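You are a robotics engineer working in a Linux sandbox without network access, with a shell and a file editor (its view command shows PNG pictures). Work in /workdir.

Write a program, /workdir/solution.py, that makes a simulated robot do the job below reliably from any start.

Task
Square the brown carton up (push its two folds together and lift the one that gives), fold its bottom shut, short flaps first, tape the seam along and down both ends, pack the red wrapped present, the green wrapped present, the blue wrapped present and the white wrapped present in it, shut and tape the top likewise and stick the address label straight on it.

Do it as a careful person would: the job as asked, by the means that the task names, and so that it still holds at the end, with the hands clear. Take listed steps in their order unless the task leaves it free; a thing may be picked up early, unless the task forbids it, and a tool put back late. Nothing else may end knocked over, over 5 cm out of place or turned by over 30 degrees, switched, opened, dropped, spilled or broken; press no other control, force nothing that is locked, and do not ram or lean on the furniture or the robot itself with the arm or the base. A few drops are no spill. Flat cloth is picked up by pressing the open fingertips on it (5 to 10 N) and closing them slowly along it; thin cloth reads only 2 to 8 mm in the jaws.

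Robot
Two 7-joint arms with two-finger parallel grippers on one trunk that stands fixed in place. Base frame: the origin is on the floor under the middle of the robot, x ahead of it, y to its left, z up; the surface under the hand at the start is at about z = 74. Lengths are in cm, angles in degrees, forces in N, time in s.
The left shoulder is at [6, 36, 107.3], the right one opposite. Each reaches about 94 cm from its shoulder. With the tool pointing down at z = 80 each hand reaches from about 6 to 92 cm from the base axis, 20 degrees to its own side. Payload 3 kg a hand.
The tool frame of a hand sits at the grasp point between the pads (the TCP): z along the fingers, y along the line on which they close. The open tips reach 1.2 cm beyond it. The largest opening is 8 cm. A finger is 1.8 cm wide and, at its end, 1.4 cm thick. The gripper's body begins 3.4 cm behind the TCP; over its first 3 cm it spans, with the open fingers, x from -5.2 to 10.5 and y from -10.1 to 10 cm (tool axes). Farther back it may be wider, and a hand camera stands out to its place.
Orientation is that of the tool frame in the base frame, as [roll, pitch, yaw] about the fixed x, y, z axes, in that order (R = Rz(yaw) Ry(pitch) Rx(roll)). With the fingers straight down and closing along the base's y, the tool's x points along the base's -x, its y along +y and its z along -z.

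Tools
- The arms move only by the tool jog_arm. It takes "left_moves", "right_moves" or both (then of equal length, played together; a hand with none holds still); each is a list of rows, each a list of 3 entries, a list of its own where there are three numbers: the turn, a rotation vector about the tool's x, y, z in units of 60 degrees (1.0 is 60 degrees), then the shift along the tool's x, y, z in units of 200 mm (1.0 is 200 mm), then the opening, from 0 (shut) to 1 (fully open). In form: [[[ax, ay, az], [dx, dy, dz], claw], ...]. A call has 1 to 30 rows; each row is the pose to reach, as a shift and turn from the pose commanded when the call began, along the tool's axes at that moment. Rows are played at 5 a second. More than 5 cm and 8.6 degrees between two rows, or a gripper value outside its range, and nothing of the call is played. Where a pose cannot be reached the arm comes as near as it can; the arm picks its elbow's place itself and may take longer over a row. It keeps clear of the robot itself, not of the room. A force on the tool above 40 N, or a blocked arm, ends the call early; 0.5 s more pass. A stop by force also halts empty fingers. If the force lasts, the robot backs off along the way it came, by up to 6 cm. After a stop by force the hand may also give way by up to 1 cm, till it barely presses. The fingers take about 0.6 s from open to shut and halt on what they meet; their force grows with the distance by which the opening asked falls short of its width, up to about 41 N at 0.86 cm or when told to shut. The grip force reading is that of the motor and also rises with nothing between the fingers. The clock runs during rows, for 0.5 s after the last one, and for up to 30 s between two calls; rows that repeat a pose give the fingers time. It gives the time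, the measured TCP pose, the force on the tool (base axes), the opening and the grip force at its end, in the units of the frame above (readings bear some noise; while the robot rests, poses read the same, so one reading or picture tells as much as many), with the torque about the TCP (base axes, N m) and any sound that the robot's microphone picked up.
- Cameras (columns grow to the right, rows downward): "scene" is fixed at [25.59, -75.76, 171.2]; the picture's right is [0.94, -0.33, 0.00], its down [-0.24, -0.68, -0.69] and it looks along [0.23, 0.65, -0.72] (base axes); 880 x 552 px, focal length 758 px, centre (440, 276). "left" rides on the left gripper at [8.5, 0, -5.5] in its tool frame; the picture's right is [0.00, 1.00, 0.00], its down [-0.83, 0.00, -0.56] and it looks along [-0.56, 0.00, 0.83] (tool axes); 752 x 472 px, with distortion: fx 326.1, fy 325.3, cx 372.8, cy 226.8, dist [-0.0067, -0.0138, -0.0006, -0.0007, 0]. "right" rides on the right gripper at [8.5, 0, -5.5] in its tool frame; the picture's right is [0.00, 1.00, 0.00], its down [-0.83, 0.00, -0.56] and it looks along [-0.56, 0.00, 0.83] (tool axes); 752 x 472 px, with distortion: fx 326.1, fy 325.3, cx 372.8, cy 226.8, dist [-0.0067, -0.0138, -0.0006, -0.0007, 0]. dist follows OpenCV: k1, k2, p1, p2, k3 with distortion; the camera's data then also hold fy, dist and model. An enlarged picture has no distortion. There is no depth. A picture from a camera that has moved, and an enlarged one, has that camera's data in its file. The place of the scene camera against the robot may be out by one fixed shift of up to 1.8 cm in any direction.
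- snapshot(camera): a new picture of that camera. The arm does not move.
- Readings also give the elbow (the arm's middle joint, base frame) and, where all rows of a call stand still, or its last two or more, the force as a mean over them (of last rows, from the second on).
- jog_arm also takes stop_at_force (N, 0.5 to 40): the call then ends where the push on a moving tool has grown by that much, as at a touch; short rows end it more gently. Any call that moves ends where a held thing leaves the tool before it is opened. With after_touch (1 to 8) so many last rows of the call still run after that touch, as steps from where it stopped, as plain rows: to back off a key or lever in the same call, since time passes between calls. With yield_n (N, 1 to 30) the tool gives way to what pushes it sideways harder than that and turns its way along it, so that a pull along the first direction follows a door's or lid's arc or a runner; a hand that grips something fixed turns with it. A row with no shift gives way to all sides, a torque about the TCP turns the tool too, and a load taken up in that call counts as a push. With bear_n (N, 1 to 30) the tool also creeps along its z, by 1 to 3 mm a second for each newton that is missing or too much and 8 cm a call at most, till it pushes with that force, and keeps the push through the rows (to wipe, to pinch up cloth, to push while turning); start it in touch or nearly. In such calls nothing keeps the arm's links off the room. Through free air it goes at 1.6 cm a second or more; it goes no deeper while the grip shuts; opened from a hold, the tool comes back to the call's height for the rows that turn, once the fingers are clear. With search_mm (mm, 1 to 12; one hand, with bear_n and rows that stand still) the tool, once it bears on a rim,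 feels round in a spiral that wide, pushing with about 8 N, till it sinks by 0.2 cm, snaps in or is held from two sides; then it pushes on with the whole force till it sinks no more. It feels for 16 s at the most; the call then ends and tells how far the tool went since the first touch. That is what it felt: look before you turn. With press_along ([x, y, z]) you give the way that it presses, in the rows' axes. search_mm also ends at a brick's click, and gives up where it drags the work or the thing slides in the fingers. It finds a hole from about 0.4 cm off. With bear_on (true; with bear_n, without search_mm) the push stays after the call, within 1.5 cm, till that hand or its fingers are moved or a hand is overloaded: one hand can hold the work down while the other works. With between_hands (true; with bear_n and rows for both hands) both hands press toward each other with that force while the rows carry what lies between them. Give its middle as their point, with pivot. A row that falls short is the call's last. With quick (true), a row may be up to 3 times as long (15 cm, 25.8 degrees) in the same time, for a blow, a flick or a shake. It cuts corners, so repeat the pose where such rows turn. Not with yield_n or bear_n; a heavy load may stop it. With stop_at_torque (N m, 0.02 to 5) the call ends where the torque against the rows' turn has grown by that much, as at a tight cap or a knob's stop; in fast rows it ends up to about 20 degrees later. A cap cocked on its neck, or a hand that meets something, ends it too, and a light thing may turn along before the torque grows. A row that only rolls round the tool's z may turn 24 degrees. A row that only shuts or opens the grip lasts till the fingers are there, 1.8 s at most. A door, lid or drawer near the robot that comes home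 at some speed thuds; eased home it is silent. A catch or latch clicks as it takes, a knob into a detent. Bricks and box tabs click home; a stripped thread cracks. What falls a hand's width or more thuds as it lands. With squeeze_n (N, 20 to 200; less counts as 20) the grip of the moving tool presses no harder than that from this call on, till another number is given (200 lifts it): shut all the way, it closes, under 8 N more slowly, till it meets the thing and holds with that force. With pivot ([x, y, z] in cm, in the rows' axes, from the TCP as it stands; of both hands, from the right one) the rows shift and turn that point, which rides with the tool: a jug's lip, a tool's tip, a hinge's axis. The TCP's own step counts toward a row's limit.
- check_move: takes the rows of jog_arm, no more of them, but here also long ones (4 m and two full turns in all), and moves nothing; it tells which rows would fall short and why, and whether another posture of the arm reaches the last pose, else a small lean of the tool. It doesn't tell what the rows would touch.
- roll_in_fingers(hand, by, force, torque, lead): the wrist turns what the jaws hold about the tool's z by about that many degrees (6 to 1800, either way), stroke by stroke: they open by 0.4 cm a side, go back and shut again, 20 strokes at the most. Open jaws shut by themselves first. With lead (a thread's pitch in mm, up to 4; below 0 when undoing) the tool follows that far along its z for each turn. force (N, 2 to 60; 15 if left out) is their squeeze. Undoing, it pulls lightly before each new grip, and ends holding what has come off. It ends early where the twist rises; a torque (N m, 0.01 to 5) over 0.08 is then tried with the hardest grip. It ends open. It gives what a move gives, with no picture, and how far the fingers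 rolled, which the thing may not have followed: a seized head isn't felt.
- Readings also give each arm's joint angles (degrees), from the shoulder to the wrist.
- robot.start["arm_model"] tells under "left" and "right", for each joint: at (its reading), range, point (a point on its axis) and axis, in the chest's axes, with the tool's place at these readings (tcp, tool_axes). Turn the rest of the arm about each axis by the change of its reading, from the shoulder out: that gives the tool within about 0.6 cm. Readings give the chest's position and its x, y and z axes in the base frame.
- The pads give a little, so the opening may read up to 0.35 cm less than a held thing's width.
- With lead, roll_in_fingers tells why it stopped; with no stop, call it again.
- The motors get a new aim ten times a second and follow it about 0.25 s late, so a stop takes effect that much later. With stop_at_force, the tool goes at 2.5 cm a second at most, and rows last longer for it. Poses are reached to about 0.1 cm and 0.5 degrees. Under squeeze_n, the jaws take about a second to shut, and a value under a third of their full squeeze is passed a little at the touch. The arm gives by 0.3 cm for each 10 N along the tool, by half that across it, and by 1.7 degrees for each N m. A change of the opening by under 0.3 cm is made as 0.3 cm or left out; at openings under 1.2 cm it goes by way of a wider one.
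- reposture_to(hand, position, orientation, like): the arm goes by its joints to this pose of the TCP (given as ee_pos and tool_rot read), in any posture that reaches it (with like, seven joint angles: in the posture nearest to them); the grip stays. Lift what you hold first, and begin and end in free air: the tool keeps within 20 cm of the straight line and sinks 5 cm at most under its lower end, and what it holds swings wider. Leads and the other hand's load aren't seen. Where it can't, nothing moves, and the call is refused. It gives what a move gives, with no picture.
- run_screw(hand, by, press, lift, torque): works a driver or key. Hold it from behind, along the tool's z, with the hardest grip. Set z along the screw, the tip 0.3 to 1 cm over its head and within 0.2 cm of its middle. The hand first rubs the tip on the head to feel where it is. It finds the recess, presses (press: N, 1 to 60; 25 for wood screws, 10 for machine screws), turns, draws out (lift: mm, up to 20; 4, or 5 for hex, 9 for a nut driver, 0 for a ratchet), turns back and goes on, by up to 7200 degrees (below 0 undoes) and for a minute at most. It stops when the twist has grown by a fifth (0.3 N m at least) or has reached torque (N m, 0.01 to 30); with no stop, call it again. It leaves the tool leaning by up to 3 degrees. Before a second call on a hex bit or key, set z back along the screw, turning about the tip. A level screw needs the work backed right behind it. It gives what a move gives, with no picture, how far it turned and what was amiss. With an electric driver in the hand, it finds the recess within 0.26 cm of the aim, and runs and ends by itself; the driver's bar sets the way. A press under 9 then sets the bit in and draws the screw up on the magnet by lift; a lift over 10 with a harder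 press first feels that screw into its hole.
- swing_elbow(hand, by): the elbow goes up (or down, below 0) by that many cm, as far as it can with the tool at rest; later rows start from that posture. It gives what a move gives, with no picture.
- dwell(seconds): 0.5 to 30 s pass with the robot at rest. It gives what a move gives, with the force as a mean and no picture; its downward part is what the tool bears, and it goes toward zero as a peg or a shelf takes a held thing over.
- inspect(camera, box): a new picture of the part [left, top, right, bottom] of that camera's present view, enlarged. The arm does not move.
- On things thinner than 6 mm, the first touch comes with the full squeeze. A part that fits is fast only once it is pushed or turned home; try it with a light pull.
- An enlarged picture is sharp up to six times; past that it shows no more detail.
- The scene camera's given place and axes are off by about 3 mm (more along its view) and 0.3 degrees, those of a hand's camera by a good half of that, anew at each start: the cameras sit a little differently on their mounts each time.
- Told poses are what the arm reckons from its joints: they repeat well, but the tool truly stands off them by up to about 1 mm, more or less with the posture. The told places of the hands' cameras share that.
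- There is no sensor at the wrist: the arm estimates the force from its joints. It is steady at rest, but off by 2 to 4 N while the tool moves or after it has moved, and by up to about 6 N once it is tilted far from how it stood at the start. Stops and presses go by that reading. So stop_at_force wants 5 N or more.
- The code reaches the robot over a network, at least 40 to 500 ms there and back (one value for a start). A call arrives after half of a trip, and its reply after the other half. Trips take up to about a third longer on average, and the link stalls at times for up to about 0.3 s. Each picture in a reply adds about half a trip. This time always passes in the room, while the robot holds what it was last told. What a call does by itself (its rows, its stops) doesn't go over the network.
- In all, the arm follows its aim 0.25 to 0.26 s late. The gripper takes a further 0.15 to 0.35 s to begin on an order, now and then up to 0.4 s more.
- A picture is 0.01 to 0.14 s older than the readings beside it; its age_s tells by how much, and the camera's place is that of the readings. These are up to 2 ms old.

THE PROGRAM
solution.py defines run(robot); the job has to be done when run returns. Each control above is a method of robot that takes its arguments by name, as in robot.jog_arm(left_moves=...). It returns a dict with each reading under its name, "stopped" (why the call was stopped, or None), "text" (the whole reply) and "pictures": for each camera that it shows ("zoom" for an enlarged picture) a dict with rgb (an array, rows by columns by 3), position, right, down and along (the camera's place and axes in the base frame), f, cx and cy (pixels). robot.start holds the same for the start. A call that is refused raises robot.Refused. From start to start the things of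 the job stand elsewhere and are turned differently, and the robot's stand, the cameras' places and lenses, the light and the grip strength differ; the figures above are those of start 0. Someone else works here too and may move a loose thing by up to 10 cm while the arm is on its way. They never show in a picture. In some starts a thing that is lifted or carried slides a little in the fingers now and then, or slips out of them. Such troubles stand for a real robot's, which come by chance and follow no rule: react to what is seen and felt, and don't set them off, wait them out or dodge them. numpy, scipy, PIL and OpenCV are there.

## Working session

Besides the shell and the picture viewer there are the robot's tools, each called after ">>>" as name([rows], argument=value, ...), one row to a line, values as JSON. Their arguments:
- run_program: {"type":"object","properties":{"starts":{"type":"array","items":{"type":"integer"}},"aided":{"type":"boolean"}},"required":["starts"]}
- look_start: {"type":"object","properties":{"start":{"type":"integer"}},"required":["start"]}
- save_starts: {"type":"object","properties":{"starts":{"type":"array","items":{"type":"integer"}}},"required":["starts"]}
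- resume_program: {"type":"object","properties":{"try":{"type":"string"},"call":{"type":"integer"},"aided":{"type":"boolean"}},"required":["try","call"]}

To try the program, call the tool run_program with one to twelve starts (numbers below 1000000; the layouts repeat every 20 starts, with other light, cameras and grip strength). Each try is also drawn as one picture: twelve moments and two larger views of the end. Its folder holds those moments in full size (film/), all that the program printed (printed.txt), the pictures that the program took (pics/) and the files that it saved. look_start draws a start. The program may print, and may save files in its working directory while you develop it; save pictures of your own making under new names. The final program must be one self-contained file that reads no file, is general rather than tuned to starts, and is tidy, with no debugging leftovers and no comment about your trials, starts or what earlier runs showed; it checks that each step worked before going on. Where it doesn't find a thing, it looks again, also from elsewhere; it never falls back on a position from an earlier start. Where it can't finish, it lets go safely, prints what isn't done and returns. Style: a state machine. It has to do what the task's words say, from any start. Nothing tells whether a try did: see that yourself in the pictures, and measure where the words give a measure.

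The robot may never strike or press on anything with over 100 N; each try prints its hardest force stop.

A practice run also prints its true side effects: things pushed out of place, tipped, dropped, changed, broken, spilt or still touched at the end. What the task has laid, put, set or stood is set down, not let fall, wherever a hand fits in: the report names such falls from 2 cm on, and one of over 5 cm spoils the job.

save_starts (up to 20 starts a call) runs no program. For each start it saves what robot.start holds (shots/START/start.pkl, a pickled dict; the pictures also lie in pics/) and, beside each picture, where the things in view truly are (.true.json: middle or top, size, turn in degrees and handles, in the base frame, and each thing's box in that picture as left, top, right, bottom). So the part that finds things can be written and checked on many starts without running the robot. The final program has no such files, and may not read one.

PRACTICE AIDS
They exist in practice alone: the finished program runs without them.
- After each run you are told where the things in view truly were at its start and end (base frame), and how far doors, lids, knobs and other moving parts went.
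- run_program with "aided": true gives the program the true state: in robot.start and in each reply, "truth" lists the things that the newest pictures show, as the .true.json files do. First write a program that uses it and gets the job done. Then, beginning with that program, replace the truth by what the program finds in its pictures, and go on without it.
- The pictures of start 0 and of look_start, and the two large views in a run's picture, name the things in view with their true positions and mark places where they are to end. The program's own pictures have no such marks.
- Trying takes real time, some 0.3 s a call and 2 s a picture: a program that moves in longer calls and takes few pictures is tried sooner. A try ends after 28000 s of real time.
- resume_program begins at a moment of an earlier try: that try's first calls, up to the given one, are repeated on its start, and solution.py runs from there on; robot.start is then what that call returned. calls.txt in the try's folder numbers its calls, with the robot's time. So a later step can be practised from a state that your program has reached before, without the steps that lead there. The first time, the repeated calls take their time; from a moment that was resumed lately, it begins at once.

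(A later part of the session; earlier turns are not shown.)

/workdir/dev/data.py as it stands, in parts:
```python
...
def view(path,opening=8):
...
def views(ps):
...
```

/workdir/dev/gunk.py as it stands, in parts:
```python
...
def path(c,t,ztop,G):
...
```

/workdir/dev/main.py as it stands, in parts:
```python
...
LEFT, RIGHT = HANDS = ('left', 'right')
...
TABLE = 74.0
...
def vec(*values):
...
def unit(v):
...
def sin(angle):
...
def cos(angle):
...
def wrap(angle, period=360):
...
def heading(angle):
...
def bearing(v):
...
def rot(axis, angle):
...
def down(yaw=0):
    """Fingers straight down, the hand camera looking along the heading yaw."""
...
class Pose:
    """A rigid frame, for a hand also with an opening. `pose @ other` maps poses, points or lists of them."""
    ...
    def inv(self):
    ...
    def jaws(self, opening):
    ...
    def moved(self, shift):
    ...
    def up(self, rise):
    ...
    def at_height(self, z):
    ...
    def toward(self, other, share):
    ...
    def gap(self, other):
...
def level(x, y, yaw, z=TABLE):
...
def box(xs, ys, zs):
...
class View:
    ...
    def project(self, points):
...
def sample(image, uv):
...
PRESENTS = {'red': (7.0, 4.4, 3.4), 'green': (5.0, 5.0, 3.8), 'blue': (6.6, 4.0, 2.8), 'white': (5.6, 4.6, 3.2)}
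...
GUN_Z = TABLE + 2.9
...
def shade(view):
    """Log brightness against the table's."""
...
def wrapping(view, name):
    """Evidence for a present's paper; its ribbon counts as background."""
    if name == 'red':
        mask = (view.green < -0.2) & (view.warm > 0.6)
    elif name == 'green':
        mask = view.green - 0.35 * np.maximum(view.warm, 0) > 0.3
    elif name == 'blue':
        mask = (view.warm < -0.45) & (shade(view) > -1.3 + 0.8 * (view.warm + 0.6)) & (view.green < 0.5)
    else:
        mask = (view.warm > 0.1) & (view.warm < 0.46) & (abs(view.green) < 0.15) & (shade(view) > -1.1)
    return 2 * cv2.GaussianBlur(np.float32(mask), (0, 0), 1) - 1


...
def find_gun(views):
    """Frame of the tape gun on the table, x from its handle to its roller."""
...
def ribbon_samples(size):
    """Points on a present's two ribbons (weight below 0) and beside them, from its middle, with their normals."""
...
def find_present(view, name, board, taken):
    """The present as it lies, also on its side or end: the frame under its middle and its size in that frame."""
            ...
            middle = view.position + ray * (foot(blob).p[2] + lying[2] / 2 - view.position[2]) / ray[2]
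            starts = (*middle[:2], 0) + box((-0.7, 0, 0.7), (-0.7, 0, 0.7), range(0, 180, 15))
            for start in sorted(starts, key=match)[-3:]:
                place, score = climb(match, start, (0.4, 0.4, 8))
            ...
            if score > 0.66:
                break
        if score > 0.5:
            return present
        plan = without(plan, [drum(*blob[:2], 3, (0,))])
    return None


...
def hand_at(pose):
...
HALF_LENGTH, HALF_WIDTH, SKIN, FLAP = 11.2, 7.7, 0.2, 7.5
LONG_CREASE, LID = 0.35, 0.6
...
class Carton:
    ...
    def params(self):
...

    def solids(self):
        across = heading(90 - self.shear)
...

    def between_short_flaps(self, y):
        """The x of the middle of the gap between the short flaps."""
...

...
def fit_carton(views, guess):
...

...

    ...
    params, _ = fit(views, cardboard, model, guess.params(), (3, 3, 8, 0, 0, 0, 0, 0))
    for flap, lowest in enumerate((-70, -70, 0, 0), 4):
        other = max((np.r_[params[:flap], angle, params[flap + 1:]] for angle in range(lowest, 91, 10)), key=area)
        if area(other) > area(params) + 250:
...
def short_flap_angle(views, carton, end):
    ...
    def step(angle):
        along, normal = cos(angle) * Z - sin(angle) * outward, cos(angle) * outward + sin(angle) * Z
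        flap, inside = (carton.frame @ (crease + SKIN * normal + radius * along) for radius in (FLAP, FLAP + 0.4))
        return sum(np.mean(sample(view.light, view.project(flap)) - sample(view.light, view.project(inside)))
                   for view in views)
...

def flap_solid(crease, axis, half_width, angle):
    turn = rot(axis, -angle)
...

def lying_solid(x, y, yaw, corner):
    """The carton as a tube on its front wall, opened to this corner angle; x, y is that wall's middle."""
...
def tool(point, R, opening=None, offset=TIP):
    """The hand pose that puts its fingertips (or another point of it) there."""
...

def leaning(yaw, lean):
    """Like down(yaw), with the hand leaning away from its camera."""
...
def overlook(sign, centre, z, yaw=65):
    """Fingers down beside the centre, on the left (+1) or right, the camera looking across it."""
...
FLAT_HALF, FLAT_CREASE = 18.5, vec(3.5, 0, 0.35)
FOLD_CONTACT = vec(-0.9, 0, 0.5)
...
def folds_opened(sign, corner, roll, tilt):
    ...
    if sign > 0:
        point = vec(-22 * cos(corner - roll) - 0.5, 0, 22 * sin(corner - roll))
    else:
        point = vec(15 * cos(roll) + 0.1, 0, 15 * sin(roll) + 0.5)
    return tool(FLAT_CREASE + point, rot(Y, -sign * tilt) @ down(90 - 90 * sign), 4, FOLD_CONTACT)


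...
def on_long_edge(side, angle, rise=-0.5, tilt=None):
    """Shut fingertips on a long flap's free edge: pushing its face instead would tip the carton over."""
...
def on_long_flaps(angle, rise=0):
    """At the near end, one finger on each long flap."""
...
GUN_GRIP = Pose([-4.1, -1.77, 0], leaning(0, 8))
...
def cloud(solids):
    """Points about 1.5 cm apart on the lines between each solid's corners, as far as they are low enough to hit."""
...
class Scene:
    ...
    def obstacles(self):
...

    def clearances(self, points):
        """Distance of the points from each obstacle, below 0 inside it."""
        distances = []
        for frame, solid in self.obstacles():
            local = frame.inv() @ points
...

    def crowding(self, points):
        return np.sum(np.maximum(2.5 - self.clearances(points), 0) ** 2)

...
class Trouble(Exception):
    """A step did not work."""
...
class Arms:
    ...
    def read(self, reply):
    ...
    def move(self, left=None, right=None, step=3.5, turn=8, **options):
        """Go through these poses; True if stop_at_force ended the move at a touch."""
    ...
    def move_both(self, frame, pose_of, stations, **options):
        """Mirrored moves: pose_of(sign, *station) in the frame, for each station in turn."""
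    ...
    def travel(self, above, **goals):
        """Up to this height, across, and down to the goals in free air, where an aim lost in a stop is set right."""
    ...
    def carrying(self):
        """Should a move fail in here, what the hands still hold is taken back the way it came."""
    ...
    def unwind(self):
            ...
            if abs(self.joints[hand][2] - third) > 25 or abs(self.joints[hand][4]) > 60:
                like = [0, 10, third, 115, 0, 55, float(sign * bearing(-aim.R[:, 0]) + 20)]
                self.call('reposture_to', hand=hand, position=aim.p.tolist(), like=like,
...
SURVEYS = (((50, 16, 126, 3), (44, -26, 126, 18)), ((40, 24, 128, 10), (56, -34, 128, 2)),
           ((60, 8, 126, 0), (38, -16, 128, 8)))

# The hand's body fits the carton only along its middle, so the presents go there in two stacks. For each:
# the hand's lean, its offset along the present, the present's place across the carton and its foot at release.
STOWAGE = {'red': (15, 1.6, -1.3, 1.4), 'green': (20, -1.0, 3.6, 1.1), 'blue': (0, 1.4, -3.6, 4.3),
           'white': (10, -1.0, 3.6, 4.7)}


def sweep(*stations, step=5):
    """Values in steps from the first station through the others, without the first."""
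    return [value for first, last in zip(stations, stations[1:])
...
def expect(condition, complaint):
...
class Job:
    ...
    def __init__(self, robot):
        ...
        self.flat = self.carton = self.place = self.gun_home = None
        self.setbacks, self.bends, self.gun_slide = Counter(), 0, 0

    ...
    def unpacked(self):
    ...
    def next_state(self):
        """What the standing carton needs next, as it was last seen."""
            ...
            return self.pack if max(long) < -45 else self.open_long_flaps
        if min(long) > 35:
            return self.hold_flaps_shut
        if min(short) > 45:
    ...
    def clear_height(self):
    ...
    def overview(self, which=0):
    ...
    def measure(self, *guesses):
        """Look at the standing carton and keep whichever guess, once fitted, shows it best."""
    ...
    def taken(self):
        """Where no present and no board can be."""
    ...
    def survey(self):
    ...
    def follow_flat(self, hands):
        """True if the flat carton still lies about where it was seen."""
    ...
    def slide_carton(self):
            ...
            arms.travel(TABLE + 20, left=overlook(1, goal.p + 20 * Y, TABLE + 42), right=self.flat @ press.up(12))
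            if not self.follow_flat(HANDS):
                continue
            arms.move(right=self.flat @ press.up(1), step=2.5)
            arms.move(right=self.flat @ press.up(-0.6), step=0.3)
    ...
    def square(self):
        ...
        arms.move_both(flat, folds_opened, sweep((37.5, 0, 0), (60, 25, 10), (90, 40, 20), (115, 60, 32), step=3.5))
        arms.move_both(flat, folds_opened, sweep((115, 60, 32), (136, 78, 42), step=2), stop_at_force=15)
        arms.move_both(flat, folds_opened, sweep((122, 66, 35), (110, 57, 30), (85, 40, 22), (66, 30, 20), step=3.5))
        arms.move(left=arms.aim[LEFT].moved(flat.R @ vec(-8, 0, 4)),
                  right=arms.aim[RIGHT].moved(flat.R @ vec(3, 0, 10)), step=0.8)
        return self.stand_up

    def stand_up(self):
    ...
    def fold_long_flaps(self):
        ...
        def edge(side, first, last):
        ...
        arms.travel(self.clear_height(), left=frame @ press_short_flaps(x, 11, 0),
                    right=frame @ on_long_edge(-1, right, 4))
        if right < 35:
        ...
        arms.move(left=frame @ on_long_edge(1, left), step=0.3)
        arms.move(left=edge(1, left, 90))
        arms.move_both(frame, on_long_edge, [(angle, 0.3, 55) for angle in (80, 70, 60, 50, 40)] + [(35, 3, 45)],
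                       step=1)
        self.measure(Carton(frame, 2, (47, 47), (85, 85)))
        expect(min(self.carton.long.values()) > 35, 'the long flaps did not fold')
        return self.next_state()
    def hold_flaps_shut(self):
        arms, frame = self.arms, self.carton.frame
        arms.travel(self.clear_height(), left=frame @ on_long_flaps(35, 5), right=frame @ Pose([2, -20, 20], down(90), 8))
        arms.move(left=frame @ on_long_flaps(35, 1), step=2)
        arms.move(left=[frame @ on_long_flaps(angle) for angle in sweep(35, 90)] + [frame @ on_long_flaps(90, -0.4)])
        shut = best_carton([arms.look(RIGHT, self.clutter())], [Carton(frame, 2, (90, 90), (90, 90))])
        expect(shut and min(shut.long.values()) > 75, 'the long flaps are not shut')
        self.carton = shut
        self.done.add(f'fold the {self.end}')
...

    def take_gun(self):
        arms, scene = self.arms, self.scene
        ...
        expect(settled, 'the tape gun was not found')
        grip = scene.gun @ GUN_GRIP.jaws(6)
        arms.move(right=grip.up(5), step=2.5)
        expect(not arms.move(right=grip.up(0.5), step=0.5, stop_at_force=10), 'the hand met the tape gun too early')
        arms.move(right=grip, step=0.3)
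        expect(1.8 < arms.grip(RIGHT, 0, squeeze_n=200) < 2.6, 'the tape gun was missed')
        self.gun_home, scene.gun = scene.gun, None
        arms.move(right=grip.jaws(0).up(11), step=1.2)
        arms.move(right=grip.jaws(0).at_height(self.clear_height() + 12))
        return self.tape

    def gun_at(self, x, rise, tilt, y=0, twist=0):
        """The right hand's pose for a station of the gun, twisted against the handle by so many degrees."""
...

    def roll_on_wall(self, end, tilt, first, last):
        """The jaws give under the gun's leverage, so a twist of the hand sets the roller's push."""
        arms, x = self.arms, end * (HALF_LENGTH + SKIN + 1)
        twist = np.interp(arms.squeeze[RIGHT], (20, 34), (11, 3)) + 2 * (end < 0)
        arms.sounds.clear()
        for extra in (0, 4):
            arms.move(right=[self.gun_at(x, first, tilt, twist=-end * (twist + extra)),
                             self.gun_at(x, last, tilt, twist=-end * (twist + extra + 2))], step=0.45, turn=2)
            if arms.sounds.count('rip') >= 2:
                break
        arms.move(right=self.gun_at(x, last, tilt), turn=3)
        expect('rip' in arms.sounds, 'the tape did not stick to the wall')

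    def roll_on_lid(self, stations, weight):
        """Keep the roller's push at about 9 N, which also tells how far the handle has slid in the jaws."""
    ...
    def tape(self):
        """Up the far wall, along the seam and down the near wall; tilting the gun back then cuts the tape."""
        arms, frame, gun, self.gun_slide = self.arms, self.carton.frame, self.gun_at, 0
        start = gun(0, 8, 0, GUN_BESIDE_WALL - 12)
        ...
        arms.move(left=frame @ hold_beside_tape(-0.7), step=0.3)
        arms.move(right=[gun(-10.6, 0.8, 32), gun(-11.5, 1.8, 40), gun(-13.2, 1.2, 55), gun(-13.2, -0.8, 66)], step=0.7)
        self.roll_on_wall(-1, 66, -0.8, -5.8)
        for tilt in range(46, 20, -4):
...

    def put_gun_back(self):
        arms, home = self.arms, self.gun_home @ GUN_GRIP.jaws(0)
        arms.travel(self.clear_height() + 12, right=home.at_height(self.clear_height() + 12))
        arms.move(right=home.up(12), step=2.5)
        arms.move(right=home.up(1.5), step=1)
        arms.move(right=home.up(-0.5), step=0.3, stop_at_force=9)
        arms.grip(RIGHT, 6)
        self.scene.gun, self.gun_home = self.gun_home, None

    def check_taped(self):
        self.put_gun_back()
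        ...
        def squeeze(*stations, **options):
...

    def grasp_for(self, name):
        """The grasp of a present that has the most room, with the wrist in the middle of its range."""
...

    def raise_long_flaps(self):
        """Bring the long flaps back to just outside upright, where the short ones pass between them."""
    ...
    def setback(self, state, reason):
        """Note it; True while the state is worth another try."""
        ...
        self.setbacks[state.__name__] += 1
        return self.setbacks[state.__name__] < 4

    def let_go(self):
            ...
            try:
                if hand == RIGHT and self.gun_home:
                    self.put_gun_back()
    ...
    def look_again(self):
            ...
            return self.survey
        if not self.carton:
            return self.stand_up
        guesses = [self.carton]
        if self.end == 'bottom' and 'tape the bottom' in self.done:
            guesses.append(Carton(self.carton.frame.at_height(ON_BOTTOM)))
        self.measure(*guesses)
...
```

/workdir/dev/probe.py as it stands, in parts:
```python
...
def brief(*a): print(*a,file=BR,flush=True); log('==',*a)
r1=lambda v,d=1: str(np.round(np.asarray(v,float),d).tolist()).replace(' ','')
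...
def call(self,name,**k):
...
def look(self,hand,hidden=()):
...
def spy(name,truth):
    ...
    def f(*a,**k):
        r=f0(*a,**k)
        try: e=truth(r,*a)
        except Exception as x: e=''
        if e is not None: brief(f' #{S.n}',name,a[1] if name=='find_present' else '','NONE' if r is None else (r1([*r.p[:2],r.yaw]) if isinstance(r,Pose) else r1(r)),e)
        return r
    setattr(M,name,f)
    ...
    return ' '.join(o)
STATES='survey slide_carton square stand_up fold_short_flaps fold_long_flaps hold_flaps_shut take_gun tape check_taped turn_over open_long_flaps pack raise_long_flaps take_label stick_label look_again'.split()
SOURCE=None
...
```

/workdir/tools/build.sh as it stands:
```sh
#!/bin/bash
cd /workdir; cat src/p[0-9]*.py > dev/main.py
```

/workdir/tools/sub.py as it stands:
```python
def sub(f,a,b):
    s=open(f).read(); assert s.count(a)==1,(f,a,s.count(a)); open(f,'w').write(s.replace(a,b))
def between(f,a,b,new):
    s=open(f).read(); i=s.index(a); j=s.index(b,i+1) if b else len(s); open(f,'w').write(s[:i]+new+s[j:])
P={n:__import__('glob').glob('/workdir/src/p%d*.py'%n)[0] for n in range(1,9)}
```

```bash
cd /workdir; cat > /tmp/a.py <<'EOF'
import sys,time; sys.path.insert(0,'/workdir/dev')
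from data import *
from main import *
for n,ps,T in survey():
  if 'present board' not in T: continue
  b=T['present board']; V=views(ps)
  for v in [v for v in V[2:] if 'left' in v.path and np.hypot(*(v.position[:2]-b['centre'][:2]))<16 and v.position[2]<112][:1]:
    t=T['wrapped present5.6']; s=PRESENTS['white']; P=Pose(t['centre'],rot(Z,t['yaw']))
    pts,nr,w=ribbon_samples(s); o=[]
    for face in np.vstack([np.eye(3),-np.eye(3)]):
        if face@unit(P.inv()@v.position)>0.15:
            uv=v.project(P@pts[(nr@face>0.5)&(w>0)]); o.append([round(float(np.median(sample(f,uv))),2) for f in (v.warm,shade(v))])
    uv=v.project(level(*b['centre'][:2],b['yaw'],74.8)@box(np.arange(-9,9.1,.5),(-.4,0,.4),(0,)))
    print(n,o,'board',np.percentile(sample(v.warm,uv),(5,50)).round(2),np.median(sample(shade(v),uv)).round(2),'seen',sample(v.seen,v.project(P@pts)).mean().round(2))
EOF
python3 /tmp/a.py
```

```text
20 [[0.23, 0.06]] board [0.71 0.92] -0.66 seen 1.0
41 [[0.74, -0.92], [0.23, 0.06]] board [0.65 1.02] -0.68 seen 1.0
23 [[0.4, -0.6], [0.21, 0.2]] board [0.55 0.86] -0.51 seen 1.0
25 [[0.2, 0.28], [0.39, -0.61]] board [0.66 0.86] -0.55 seen 1.0
28 [[0.53, -0.63], [0.28, 0.21], [0.37, -0.2]] board [0.64 1.01] -0.56 seen 1.0
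30 [[0.19, 0.37], [0.32, -0.36]] board [0.62 0.74] -0.27 seen 1.0
31 [[0.4, -0.75], [0.21, 0.22]] board [0.56 0.89] -0.6 seen 1.0
34 [[0.49, -0.81], [0.2, 0.3], [0.32, -0.17]] board [0.71 0.94] -0.6 seen 1.0
35 [[0.23, 0.17], [0.34, -0.23]] board [0.7  0.94] -0.63 seen 1.0
36 [[0.19, 0.17]] board [0.61 0.86] -0.6 seen 1.0
37 [[0.53, -0.79], [0.2, 0.42]] board [0.67 0.86] -0.48 seen 1.0
38 [[0.32, -0.58], [0.22, 0.22]] board [0.6 0.9] -0.62 seen 1.0
```

```bash
cd /workdir; cat > /tmp/ed.py <<'EOF'
from sub import *
f=P[3]
sub(f,"""        mask = (view.warm > 0.1) & (view.warm < 0.46) & (abs(view.green) < 0.15) & (shade(view) > -1.1)
""","""        dark = np.maximum(-shade(view), 0)
        mask = (view.warm > 0.1) & (view.warm < 0.45 + 0.3 * dark) & (abs(view.green) < 0.15) & (dark < 1.1)
""")
sub(f,"if score > 0.5:\n            return present","if score > 0.45:\n            return present")
f=P[5]
sub(f,'''        point = vec(-22 * cos(corner - roll) - 0.5, 0, 22 * sin(corner - roll))
    else:
        point = vec(15 * cos(roll) + 0.1, 0, 15 * sin(roll) + 0.5)
    return tool(FLAT_CREASE + point, rot(Y, -sign * tilt) @ down(90 - 90 * sign), 4, FOLD_CONTACT)''',
'''        point = vec(-22 * cos(corner - roll) - 0.5, 0, 22 * sin(corner - roll))
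        lean = rot(X, -0.25 * tilt) @ rot(Y, -0.83 * tilt)  # askew, or the left wrist would come straight
    else:
        point, lean = vec(15 * cos(roll) + 0.1, 0, 15 * sin(roll) + 0.5), rot(Y, tilt)
    return tool(FLAT_CREASE + point, lean @ down(90 - 90 * sign), 4, FOLD_CONTACT)''')
f=P[8]
sub(f,'''        arms.move_both(flat, folds_opened, sweep((115, 60, 32), (136, 78, 42), step=2), stop_at_force=15)
        arms.move_both(flat, folds_opened, sweep((122, 66, 35), (110, 57, 30), (85, 40, 22), (66, 30, 20), step=3.5))
''','''        try:
            arms.move_both(flat, folds_opened, sweep((115, 60, 32), (136, 78, 42), step=2), stop_at_force=15)
        finally:
            back = sweep((122, 66, 35), (110, 57, 30), (85, 40, 22), (66, 30, 20), step=3.5)
            arms.move_both(flat, folds_opened, back)
''')
sub(f,"""        if not self.follow_flat(HANDS):
            return self.slide_carton
        flat, preload""","""        if not self.follow_flat(HANDS):
            return self.slide_carton if self.setback(self.slide_carton, 'the flat carton has moved') else None
        flat, preload""")
sub(f,"right=frame @ on_long_edge(-1, right, 4))","right=frame @ on_long_edge(-1, right, 4, 33))")
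sub(f,"""        arms.move(left=edge(1, left, 90))
""","""        arms.move(left=edge(1, left, 90))
        arms.call('dwell', seconds=10 if self.end == 'top' else 2)
""")
sub(f,"        if min(long) > 35:\n            return self.hold","        if min(long) > 26:\n            return self.hold")
sub(f,"expect(min(self.carton.long.values()) > 35, 'the long","expect(min(self.carton.long.values()) > 26, 'the long")
sub(f,"""        arms, frame = self.arms, self.carton.frame
        arms.travel(self.clear_height(), left=frame @ on_long_flaps(35, 5), right=frame @ Pose([2, -20, 20], down(90), 8))
        arms.move(left=frame @ on_long_flaps(35, 1), step=2)
        arms.move(left=[frame @ on_long_flaps(angle) for angle in sweep(35, 90)] + [frame @ on_long_flaps(90, -0.4)])
""","""        arms, frame = self.arms, self.carton.frame
        first = np.clip(min(self.carton.long.values()) - 12, 15, 35)
        arms.travel(self.clear_height(), left=frame @ on_long_flaps(first, 5),
                    right=frame @ Pose([2, -20, 20], down(90), 8))
        arms.move(left=frame @ on_long_flaps(first, 1.5), step=2)
        arms.move(left=frame @ [*map(on_long_flaps, sweep(first, 90)), on_long_flaps(90, -0.4)])
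""")
sub(f,"""        self.gun_home, scene.gun = scene.gun, None
        arms.move(right=grip.jaws(0).up(11), step=1.2)
        arms.move(right=grip.jaws(0).at_height(self.clear_height() + 12))
        return self.tape
""","""        self.gun_home, scene.gun, self.gun_slide = self.gun_home or scene.gun, None, 0
        arms.move(right=grip.jaws(0).up(11), step=1.2)
        arms.move(right=grip.jaws(0).at_height(self.clear_height() + 12))
        return self.tape

    def fetch_gun(self):
        \"\"\"Find the gun that has slipped out, and carry it back if it lies far from its place.\"\"\"
        arms, scene, home, above = self.arms, self.scene, self.gun_home, self.clear_height() + 12
        gun = next(filter(None, (find_gun(self.overview(which)) for which in range(len(SURVEYS)))), None)
        expect(gun, 'the tape gun was not found')
        if gun.gap(home)[0] < 8 and gun.gap(home)[1] < 20:
            scene.gun = gun
            return self.look_again
        grips = [Pose([x, -1.77, 0], leaning(yaw, lean), 6) for x in (-4.1, -6) for yaw in (0, 180) for lean in (0, 15)]
        grip = min(grips, key=lambda grip: scene.crowding(cloud(hand_at(gun @ grip)), self.carton)
                   + (wrap(facing(gun @ grip) - 40) / 140) ** 8 + (abs(facing(grip)) > 90) - grip.p[0] / 10)
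        first = 40 + wrap(facing(gun @ grip) - 40)
        turn = np.clip(first + wrap(home.yaw - gun.yaw), -90, 170) - first
        arms.travel(above, left=overlook(1, self.carton.frame.p + 20 * Y, above),
                    right=level(*gun.p[:2], (40 - first) / 2, above) @ Pose([0, 0, 0], (gun @ grip).R, 6))
        arms.travel(above, right=gun @ grip.up(6))
        self.grip_gun(gun @ grip)
        arms.move(right=gun @ grip.jaws(0).up(11), step=1.2)
        way = [level(*gun.toward(home, share).p[:2], gun.yaw + share * turn, above) for share in (0, 0.5, 1)]
        arms.move(right=[frame @ grip.jaws(0) for frame in way])
        self.lay_gun_down(way[-1].at_height(GUN_Z) @ grip.jaws(0))
        return self.fetch_gun
""")
between(f,"        grip = scene.gun @ GUN_GRIP.jaws(6)","        self.gun_home, scene.gun, self.gun_slide","""        grip = scene.gun @ GUN_GRIP
        self.grip_gun(grip)
""")
sub(f,"    def take_gun(self):","""    def grip_gun(self, grip):
        arms, grip = self.arms, grip.jaws(6)
        arms.move(right=grip.up(5.5), step=2.5)
        expect(not arms.move(right=grip.up(0.5), step=0.5, stop_at_force=10), 'the hand met the tape gun too early')
        arms.move(right=grip, step=0.3)
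        expect(1.8 < arms.grip(RIGHT, 0, squeeze_n=200) < 2.6, 'the tape gun was missed')

    def lay_gun_down(self, grip):
        \"\"\"Slowly from well above, since the gun's nose may hang down.\"\"\"
        self.arms.move(right=grip.up(12), step=2.5)
        self.arms.move(right=grip.up(1.5), step=1)
        self.arms.move(right=grip.up(-0.5), step=0.3, stop_at_force=9)
        self.arms.grip(RIGHT, 6)

    def take_gun(self):""")
between(f,"    def put_gun_back(self):","    def check_taped",'''    def put_gun_back(self):
        grip = self.gun_home @ GUN_GRIP.jaws(0).moved(-self.gun_slide * X)
        self.arms.travel(self.clear_height() + 12, right=grip.at_height(self.clear_height() + 12))
        self.lay_gun_down(grip)
        self.scene.gun = self.gun_home

''')
sub(f,"arms, frame, gun, self.gun_slide = self.arms, self.carton.frame, self.gun_at, 0","arms, frame, gun = self.arms, self.carton.frame, self.gun_at")
sub(f,"if hand == RIGHT and self.gun_home:","if hand == RIGHT and self.gun_home and not self.scene.gun and 1.8 < self.arms.pose[hand].opening < 4:")
sub(f,"""        if not self.carton:
            return self.stand_up
""","""        if not self.carton:
            return self.stand_up
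        if not self.scene.gun:
            return self.fetch_gun
""")
between(f,"    def roll_on_wall(self","    def roll_on_lid",'''    def roll_on_wall(self, end, tilt, first, last):
        """The jaws give under the gun's leverage, so with the roller on the wall a twist of the hand sets its push."""
        arms, x = self.arms, end * (HALF_LENGTH + SKIN + 0.9)
        twist = np.interp(arms.squeeze[RIGHT], (20, 34), (11, 3)) + 2 * (end < 0)
        arms.sounds.clear()
        for extra in (0, 4):
            arms.move(right=[self.gun_at(x, first, tilt), self.gun_at(x, first, tilt, twist=-end * (twist + extra)),
                             self.gun_at(x, last, tilt, twist=-end * (twist + extra + 2))], step=0.45, turn=2)
            arms.move(right=self.gun_at(x, last, tilt), turn=3)
            if arms.sounds.count('rip') >= 2:
                break
        expect('rip' in arms.sounds, 'the tape did not stick to the wall')

''')
sub(f,"""gun(-13.2, 1.2, 55), gun(-13.2, -0.8, 66)], step=0.7)
        self.roll_on_wall(-1, 66, -0.8, -5.8)""","""gun(-13.2, 1.2, 55), gun(-13.2, -1.8, 66)], step=0.7)
        self.roll_on_wall(-1, 66, -2, -5.8)""")
# presents
between(f,"# The hand's body fits","def sweep(",'''# The hand's body fits the carton only along its middle, so the presents go there in two stacks. For each:
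# the hand's lean, its offset along the present, its place across the carton and the present below.
STOWAGE = {'red': (15, 1.6, 0.3, None), 'green': (20, -1.0, 2.7, None), 'blue': (0, 1.4, -2.0, 'red'),
           'white': (10, -1.0, 2.7, 'green')}
FLOOR = 0.5


''')
between(f,"    def grasp_for(self","    def raise_long_flaps",'''    def clearest(self, name, options):
        """Of these lists of left hand poses, the one with the most room that keeps the wrist within its range."""
        others = copy(self.scene)
        others.presents = {key: present for key, present in self.scene.presents.items() if key != name}

        def cost(poses):
            points, wrist = cloud([solid for pose in poses for solid in hand_at(pose)]), wrap(facing(poses[0]) + 55)
            return others.crowding(points, self.carton, 0.8) + (wrist / 130) ** 8 + abs(wrist) / 1000
        return min(options, key=lambda poses: cost(poses) + (poses[0].opening > 7) / 10)

    def grasp_for(self, name):
        (frame, size), (lean, offset, _, _) = self.scene.presents[name], STOWAGE[name]
        grasps = []
        for turn in range(0, 360, 90):
            length, width = abs(rot(Z, turn) @ size)[:2]
            along = np.clip(offset, 1.2 - length / 2, length / 2 - 1.2)
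            grasp = Pose([-along, 0, size[2] - 0.6], leaning(0, lean), min(width + 1.6, 8))
            grasps.append([frame @ level(0, 0, turn, 0) @ grasp])
        return self.clearest(name, grasps)[0]

    def see_presents(self, views, wanted):
        """Bring the presents' places up to date; how far the wanted one was from where it was believed."""
        presents, before = self.scene.presents, self.scene.presents[wanted]
        presents[wanted] = None
        for name in self.unpacked():
            found = (find_present(view, name, self.scene.board, self.taken()) for view in views)
            presents[name] = next(filter(None, found), presents[name])
        return before.frame.gap(presents[wanted].frame)[0] if before and presents[wanted] else np.inf

    def reach_for(self, name):
        """Come down over the present until it is seen right between the fingers."""
        arms, scene, rise = self.arms, self.scene, 13
        searches = iter(range(-1, len(SURVEYS)))
        for _ in range(10):
            if scene.presents[name]:
                arms.travel(TABLE + (16 if rise < 13 else 25), left=self.grasp_for(name).up(13).jaws(8))
                arms.move(left=self.grasp_for(name).up(rise).jaws(8), step=2.5)
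                error = self.see_presents([arms.look(LEFT)], name)
                if rise < 13 and error < 1:
                    return
                rise = 4 if error < 3 else 13
            elif (which := next(searches, 0)) < 0:
                arms.travel(TABLE + 25, left=overlook(1, scene.board.p, TABLE + 25))
                self.see_presents([arms.look(LEFT)], name)
            else:
                self.see_presents(self.overview(which), name)
        raise Trouble(f'the {name} present was not found')

    def topple(self, name):
        """A present that has come to stand on its end is too tall for the carton."""
        frame, size = self.scene.presents[name]
        turns = (0, 180) if size[0] < size[1] else (90, 270)
        pushes = [[frame @ level(0, 0, turn, 0) @ Pose([x, 0, size[2] + 0.2], down(yaw), 0)
                   for x in (-min(size) / 2 - 1.6, 2)] for turn in turns for yaw in (0, 180)]
        start, end = self.clearest(name, pushes)
        self.arms.travel(TABLE + 20, left=start.up(2))
        self.arms.move(left=[start, end, end.up(3)], step=0.6, stop_at_force=10)

    def pack(self):
        arms, floor, name = self.arms, self.carton.frame.at_height(TABLE), self.unpacked()[0]
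        arms.travel(self.clear_height(), right=overlook(-1, floor.p - 20 * Y, TABLE + 36))
        self.reach_for(name)
        (frame, size), grasp = self.scene.presents[name], self.grasp_for(name)
        if size[2] > 5.2:
            self.topple(name)
            raise Trouble(f'the {name} present stood on its end')
        width, (lean, _, across, below) = abs(grasp.R[:, 1] @ frame.R) @ size, STOWAGE[name]
        arms.move(left=grasp.up(3), step=2.5)
        expect(not arms.move(left=grasp, step=0.5, stop_at_force=10), f'the hand met the {name} present too early')
        expect(abs(arms.grip(LEFT, 0, squeeze_n=20) - width) < 0.5, f'the {name} present was missed')
        stowed = floor @ Pose([0, across, FLOOR + self.heights.get(below, 0.2) + size[2] - 0.2], leaning(-90, lean), 0)
        with arms.carrying():
            arms.move(left=grasp.jaws(0).up(3), step=1.5)
            arms.move(left=[grasp.jaws(0).at_height(TABLE + 25), stowed.at_height(TABLE + 25)])
            arms.move(left=stowed.at_height(TABLE + 16), step=2.5)
            arms.move(left=stowed, step=0.5, stop_at_force=12)
            expect(arms.aim[LEFT].p[2] < stowed.p[2] + 1.5, f'the {name} present does not go in')
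        expect(abs(arms.pose[LEFT].opening - width) < 0.5, f'the {name} present slipped out')
        arms.grip(LEFT, min(width + 1.2, 8))
        if name == 'red':
            over, top = arms.aim[LEFT].up(2.2), FLOOR + size[2]
            arms.move(left=[over] + [floor @ Pose([0, y, top + z], leaning(-90, lean), 2) for y, z, lean in (
                (3.8, 2.2, 24), (3.8, 0.3, 24), (0.8, 0.3, 16), (1.5, 1.1, 17))], step=0.7)
        arms.move(left=arms.aim[LEFT].at_height(TABLE + 25), step=2.5)
        self.scene.presents[name], self.heights[name] = None, size[2]
        self.done.add(f'pack the {name} present')
        self.measure(self.carton)
        return self.next_state()

''')
sub(f,"self.setbacks, self.bends, self.gun_slide = Counter(), 0, 0","self.setbacks, self.bends, self.gun_slide, self.heights = Counter(), 0, 0, {}")
sub(f,"return self.setbacks[state.__name__] < 4","return self.setbacks[state.__name__] < (9 if state == self.pack else 4)")
sub(P[6],'''    def crowding(self, points):
        return np.sum(np.maximum(2.5 - self.clearances(points), 0) ** 2)''','''    def crowding(self, points, carton=None, room=2.5):
        return np.sum(np.maximum(room - self.clearances(points, carton), 0) ** 2)''')
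sub(P[6],'''    def clearances(self, points):
        """Distance of the points from each obstacle, below 0 inside it."""
        distances = []
        for frame, solid in self.obstacles():''','''    def clearances(self, points, carton=None):
        """Distance of the points from each obstacle, below 0 inside it."""
        distances = []
        for frame, solid in self.obstacles() + (carton.parts() if carton else []):''')
between(P[4],"    def solids(self):","    def between_short",'''    def flaps(self):
        """(frame, solid) of each upper flap."""
        across, flaps = heading(90 - self.shear), []
        for sign in (1, -1):
            flaps.append(flap(sign * HALF_WIDTH * across + LONG_CREASE * Z, -sign * X, 11, self.long[sign]))
            flaps.append(flap(sign * HALF_LENGTH * X, sign * across, 7.3, self.short[sign]))
        return [(self.frame @ frame, solid) for frame, solid in flaps]

    def parts(self):
        """(frame, solid) of the body and the flaps."""
        body = box((-HALF_LENGTH - SKIN, HALF_LENGTH + SKIN), (-HALF_WIDTH - SKIN, HALF_WIDTH + SKIN),
                   (TABLE - self.frame.p[2], LONG_CREASE)) @ np.array([X, heading(90 - self.shear), Z])
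        return [(self.frame, body)] + self.flaps()

    def solids(self):
        return [frame @ solid for frame, solid in self.parts()]

''')
between(P[4],"def flap_solid(","def lying_solid",'''def flap(crease, axis, half_width, angle):
    turn = rot(axis, -angle)
    frame = Pose(crease, np.column_stack([axis, turn @ np.cross(Z, axis), turn @ Z]))
    return frame, box((-half_width, half_width), (-SKIN, SKIN), (0, FLAP))


''')
sub(P[4],"for flap, lowest in enumerate((-70, -70, 0, 0), 4):\n        other = max((np.r_[params[:flap], angle, params[flap + 1:]]","for index, lowest in enumerate((-70, -70, 0, 0), 4):\n        other = max((np.r_[params[:index], angle, params[index + 1:]]")
sub(P[4],"        flap, inside = (carton","        edge, inside = (carton"); sub(P[4],"view.project(flap))","view.project(edge))")
sub(P[5],"def leaning(yaw, lean):",'''def facing(pose):
    """The yaw of a hand that points about down."""
    return bearing(-pose.R[:, 0])


def leaning(yaw, lean):''')
sub(P[7],"bearing(-aim.R[:, 0])","facing(aim)")
sub('/workdir/dev/probe.py',"hold_flaps_shut take_gun","hold_flaps_shut take_gun fetch_gun")
sub('/workdir/dev/probe.py',"        r=f0(*a,**k)\n        try: e=truth(r,*a)","        r=r0=f0(*a,**k)\n        if isinstance(r,Present):\n            if not np.allclose(r.size,PRESENTS[a[1]]): brief('  tumbled',a[1],r.size)\n            r=r.frame\n        try: e=truth(r,*a)")
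sub('/workdir/dev/probe.py',"r1(r)),e)\n        return r","r1(r)),e)\n        return r0")
EOF
cd tools; python3 -c "import sys; sys.path.insert(0,'.'); exec(open('/tmp/ed.py').read())"; bash build.sh; cd ..; python3 /tmp/pres.py | awk '{print $(NF-2),$(NF-1)}' | tr '\n' ';'; grep -n "def taken" -A8 src/p8*.py
```

```text
0.2/0 0.73;0.1/0 0.89;0.1/0 0.71;0.1/0 0.86;0.1/-1 0.73;0.1/0 0.87;0.3/0 0.74;0.2/0 0.75;0.1/-1 0.87;0.1/0 0.75;0.4/0 0.74;0.3/0 0.76;0.3/0 0.73;0.2/0 0.73;0.3/-1 0.88;0.3/0 0.73;0.2/0 0.87;0.0/0 0.72;0.0/-1 0.81;0.3/0 0.72;0.3/0 0.85;0.1/-1 0.75;0.2/0 0.87;0.3/0 0.77;0.1/0 0.79;0.2/0 0.68;0.2/-1 0.87;0.4/0 0.75;86:    def taken(self):
87-        """Where no present and no board can be."""
88-        scene = self.scene
89-        solids = [rectangle(0, scene.edge, -90, 90), rectangle(0, 120, scene.left_end, 90)]
90-        solids += gun_solids(scene.gun) + [scene.feeder @ FEEDER, scene.label @ LABEL]
91-        solids += [scene.leaflet @ rectangle(-0.5, 30, -25, 25)] if scene.leaflet else []
92-        return solids + (self.carton.solids()[:1] if self.carton else [self.flat @ FLAT])
93-
94-    # ---- states
```

```bash
cd /workdir; ls; cat solution.py; wc -l src/*.py dev/main.py
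```

```text
dev
pics
runs
shots
solution.py
src
start0
tools
view
import sys; sys.path.insert(0,'/workdir/dev')
import probe
def run(robot):
    probe.run(robot,stop=lambda name,job: name=='look_again' and sum(job.setbacks.values())>2)
   130 src/p1_geom.py
   165 src/p2_vision.py
   220 src/p3_things.py
   110 src/p4_carton.py
   157 src/p5_poses.py
   103 src/p6_scene.py
   132 src/p7_arms.py
   631 src/p8_job.py
  1648 dev/main.py
  3296 total
```

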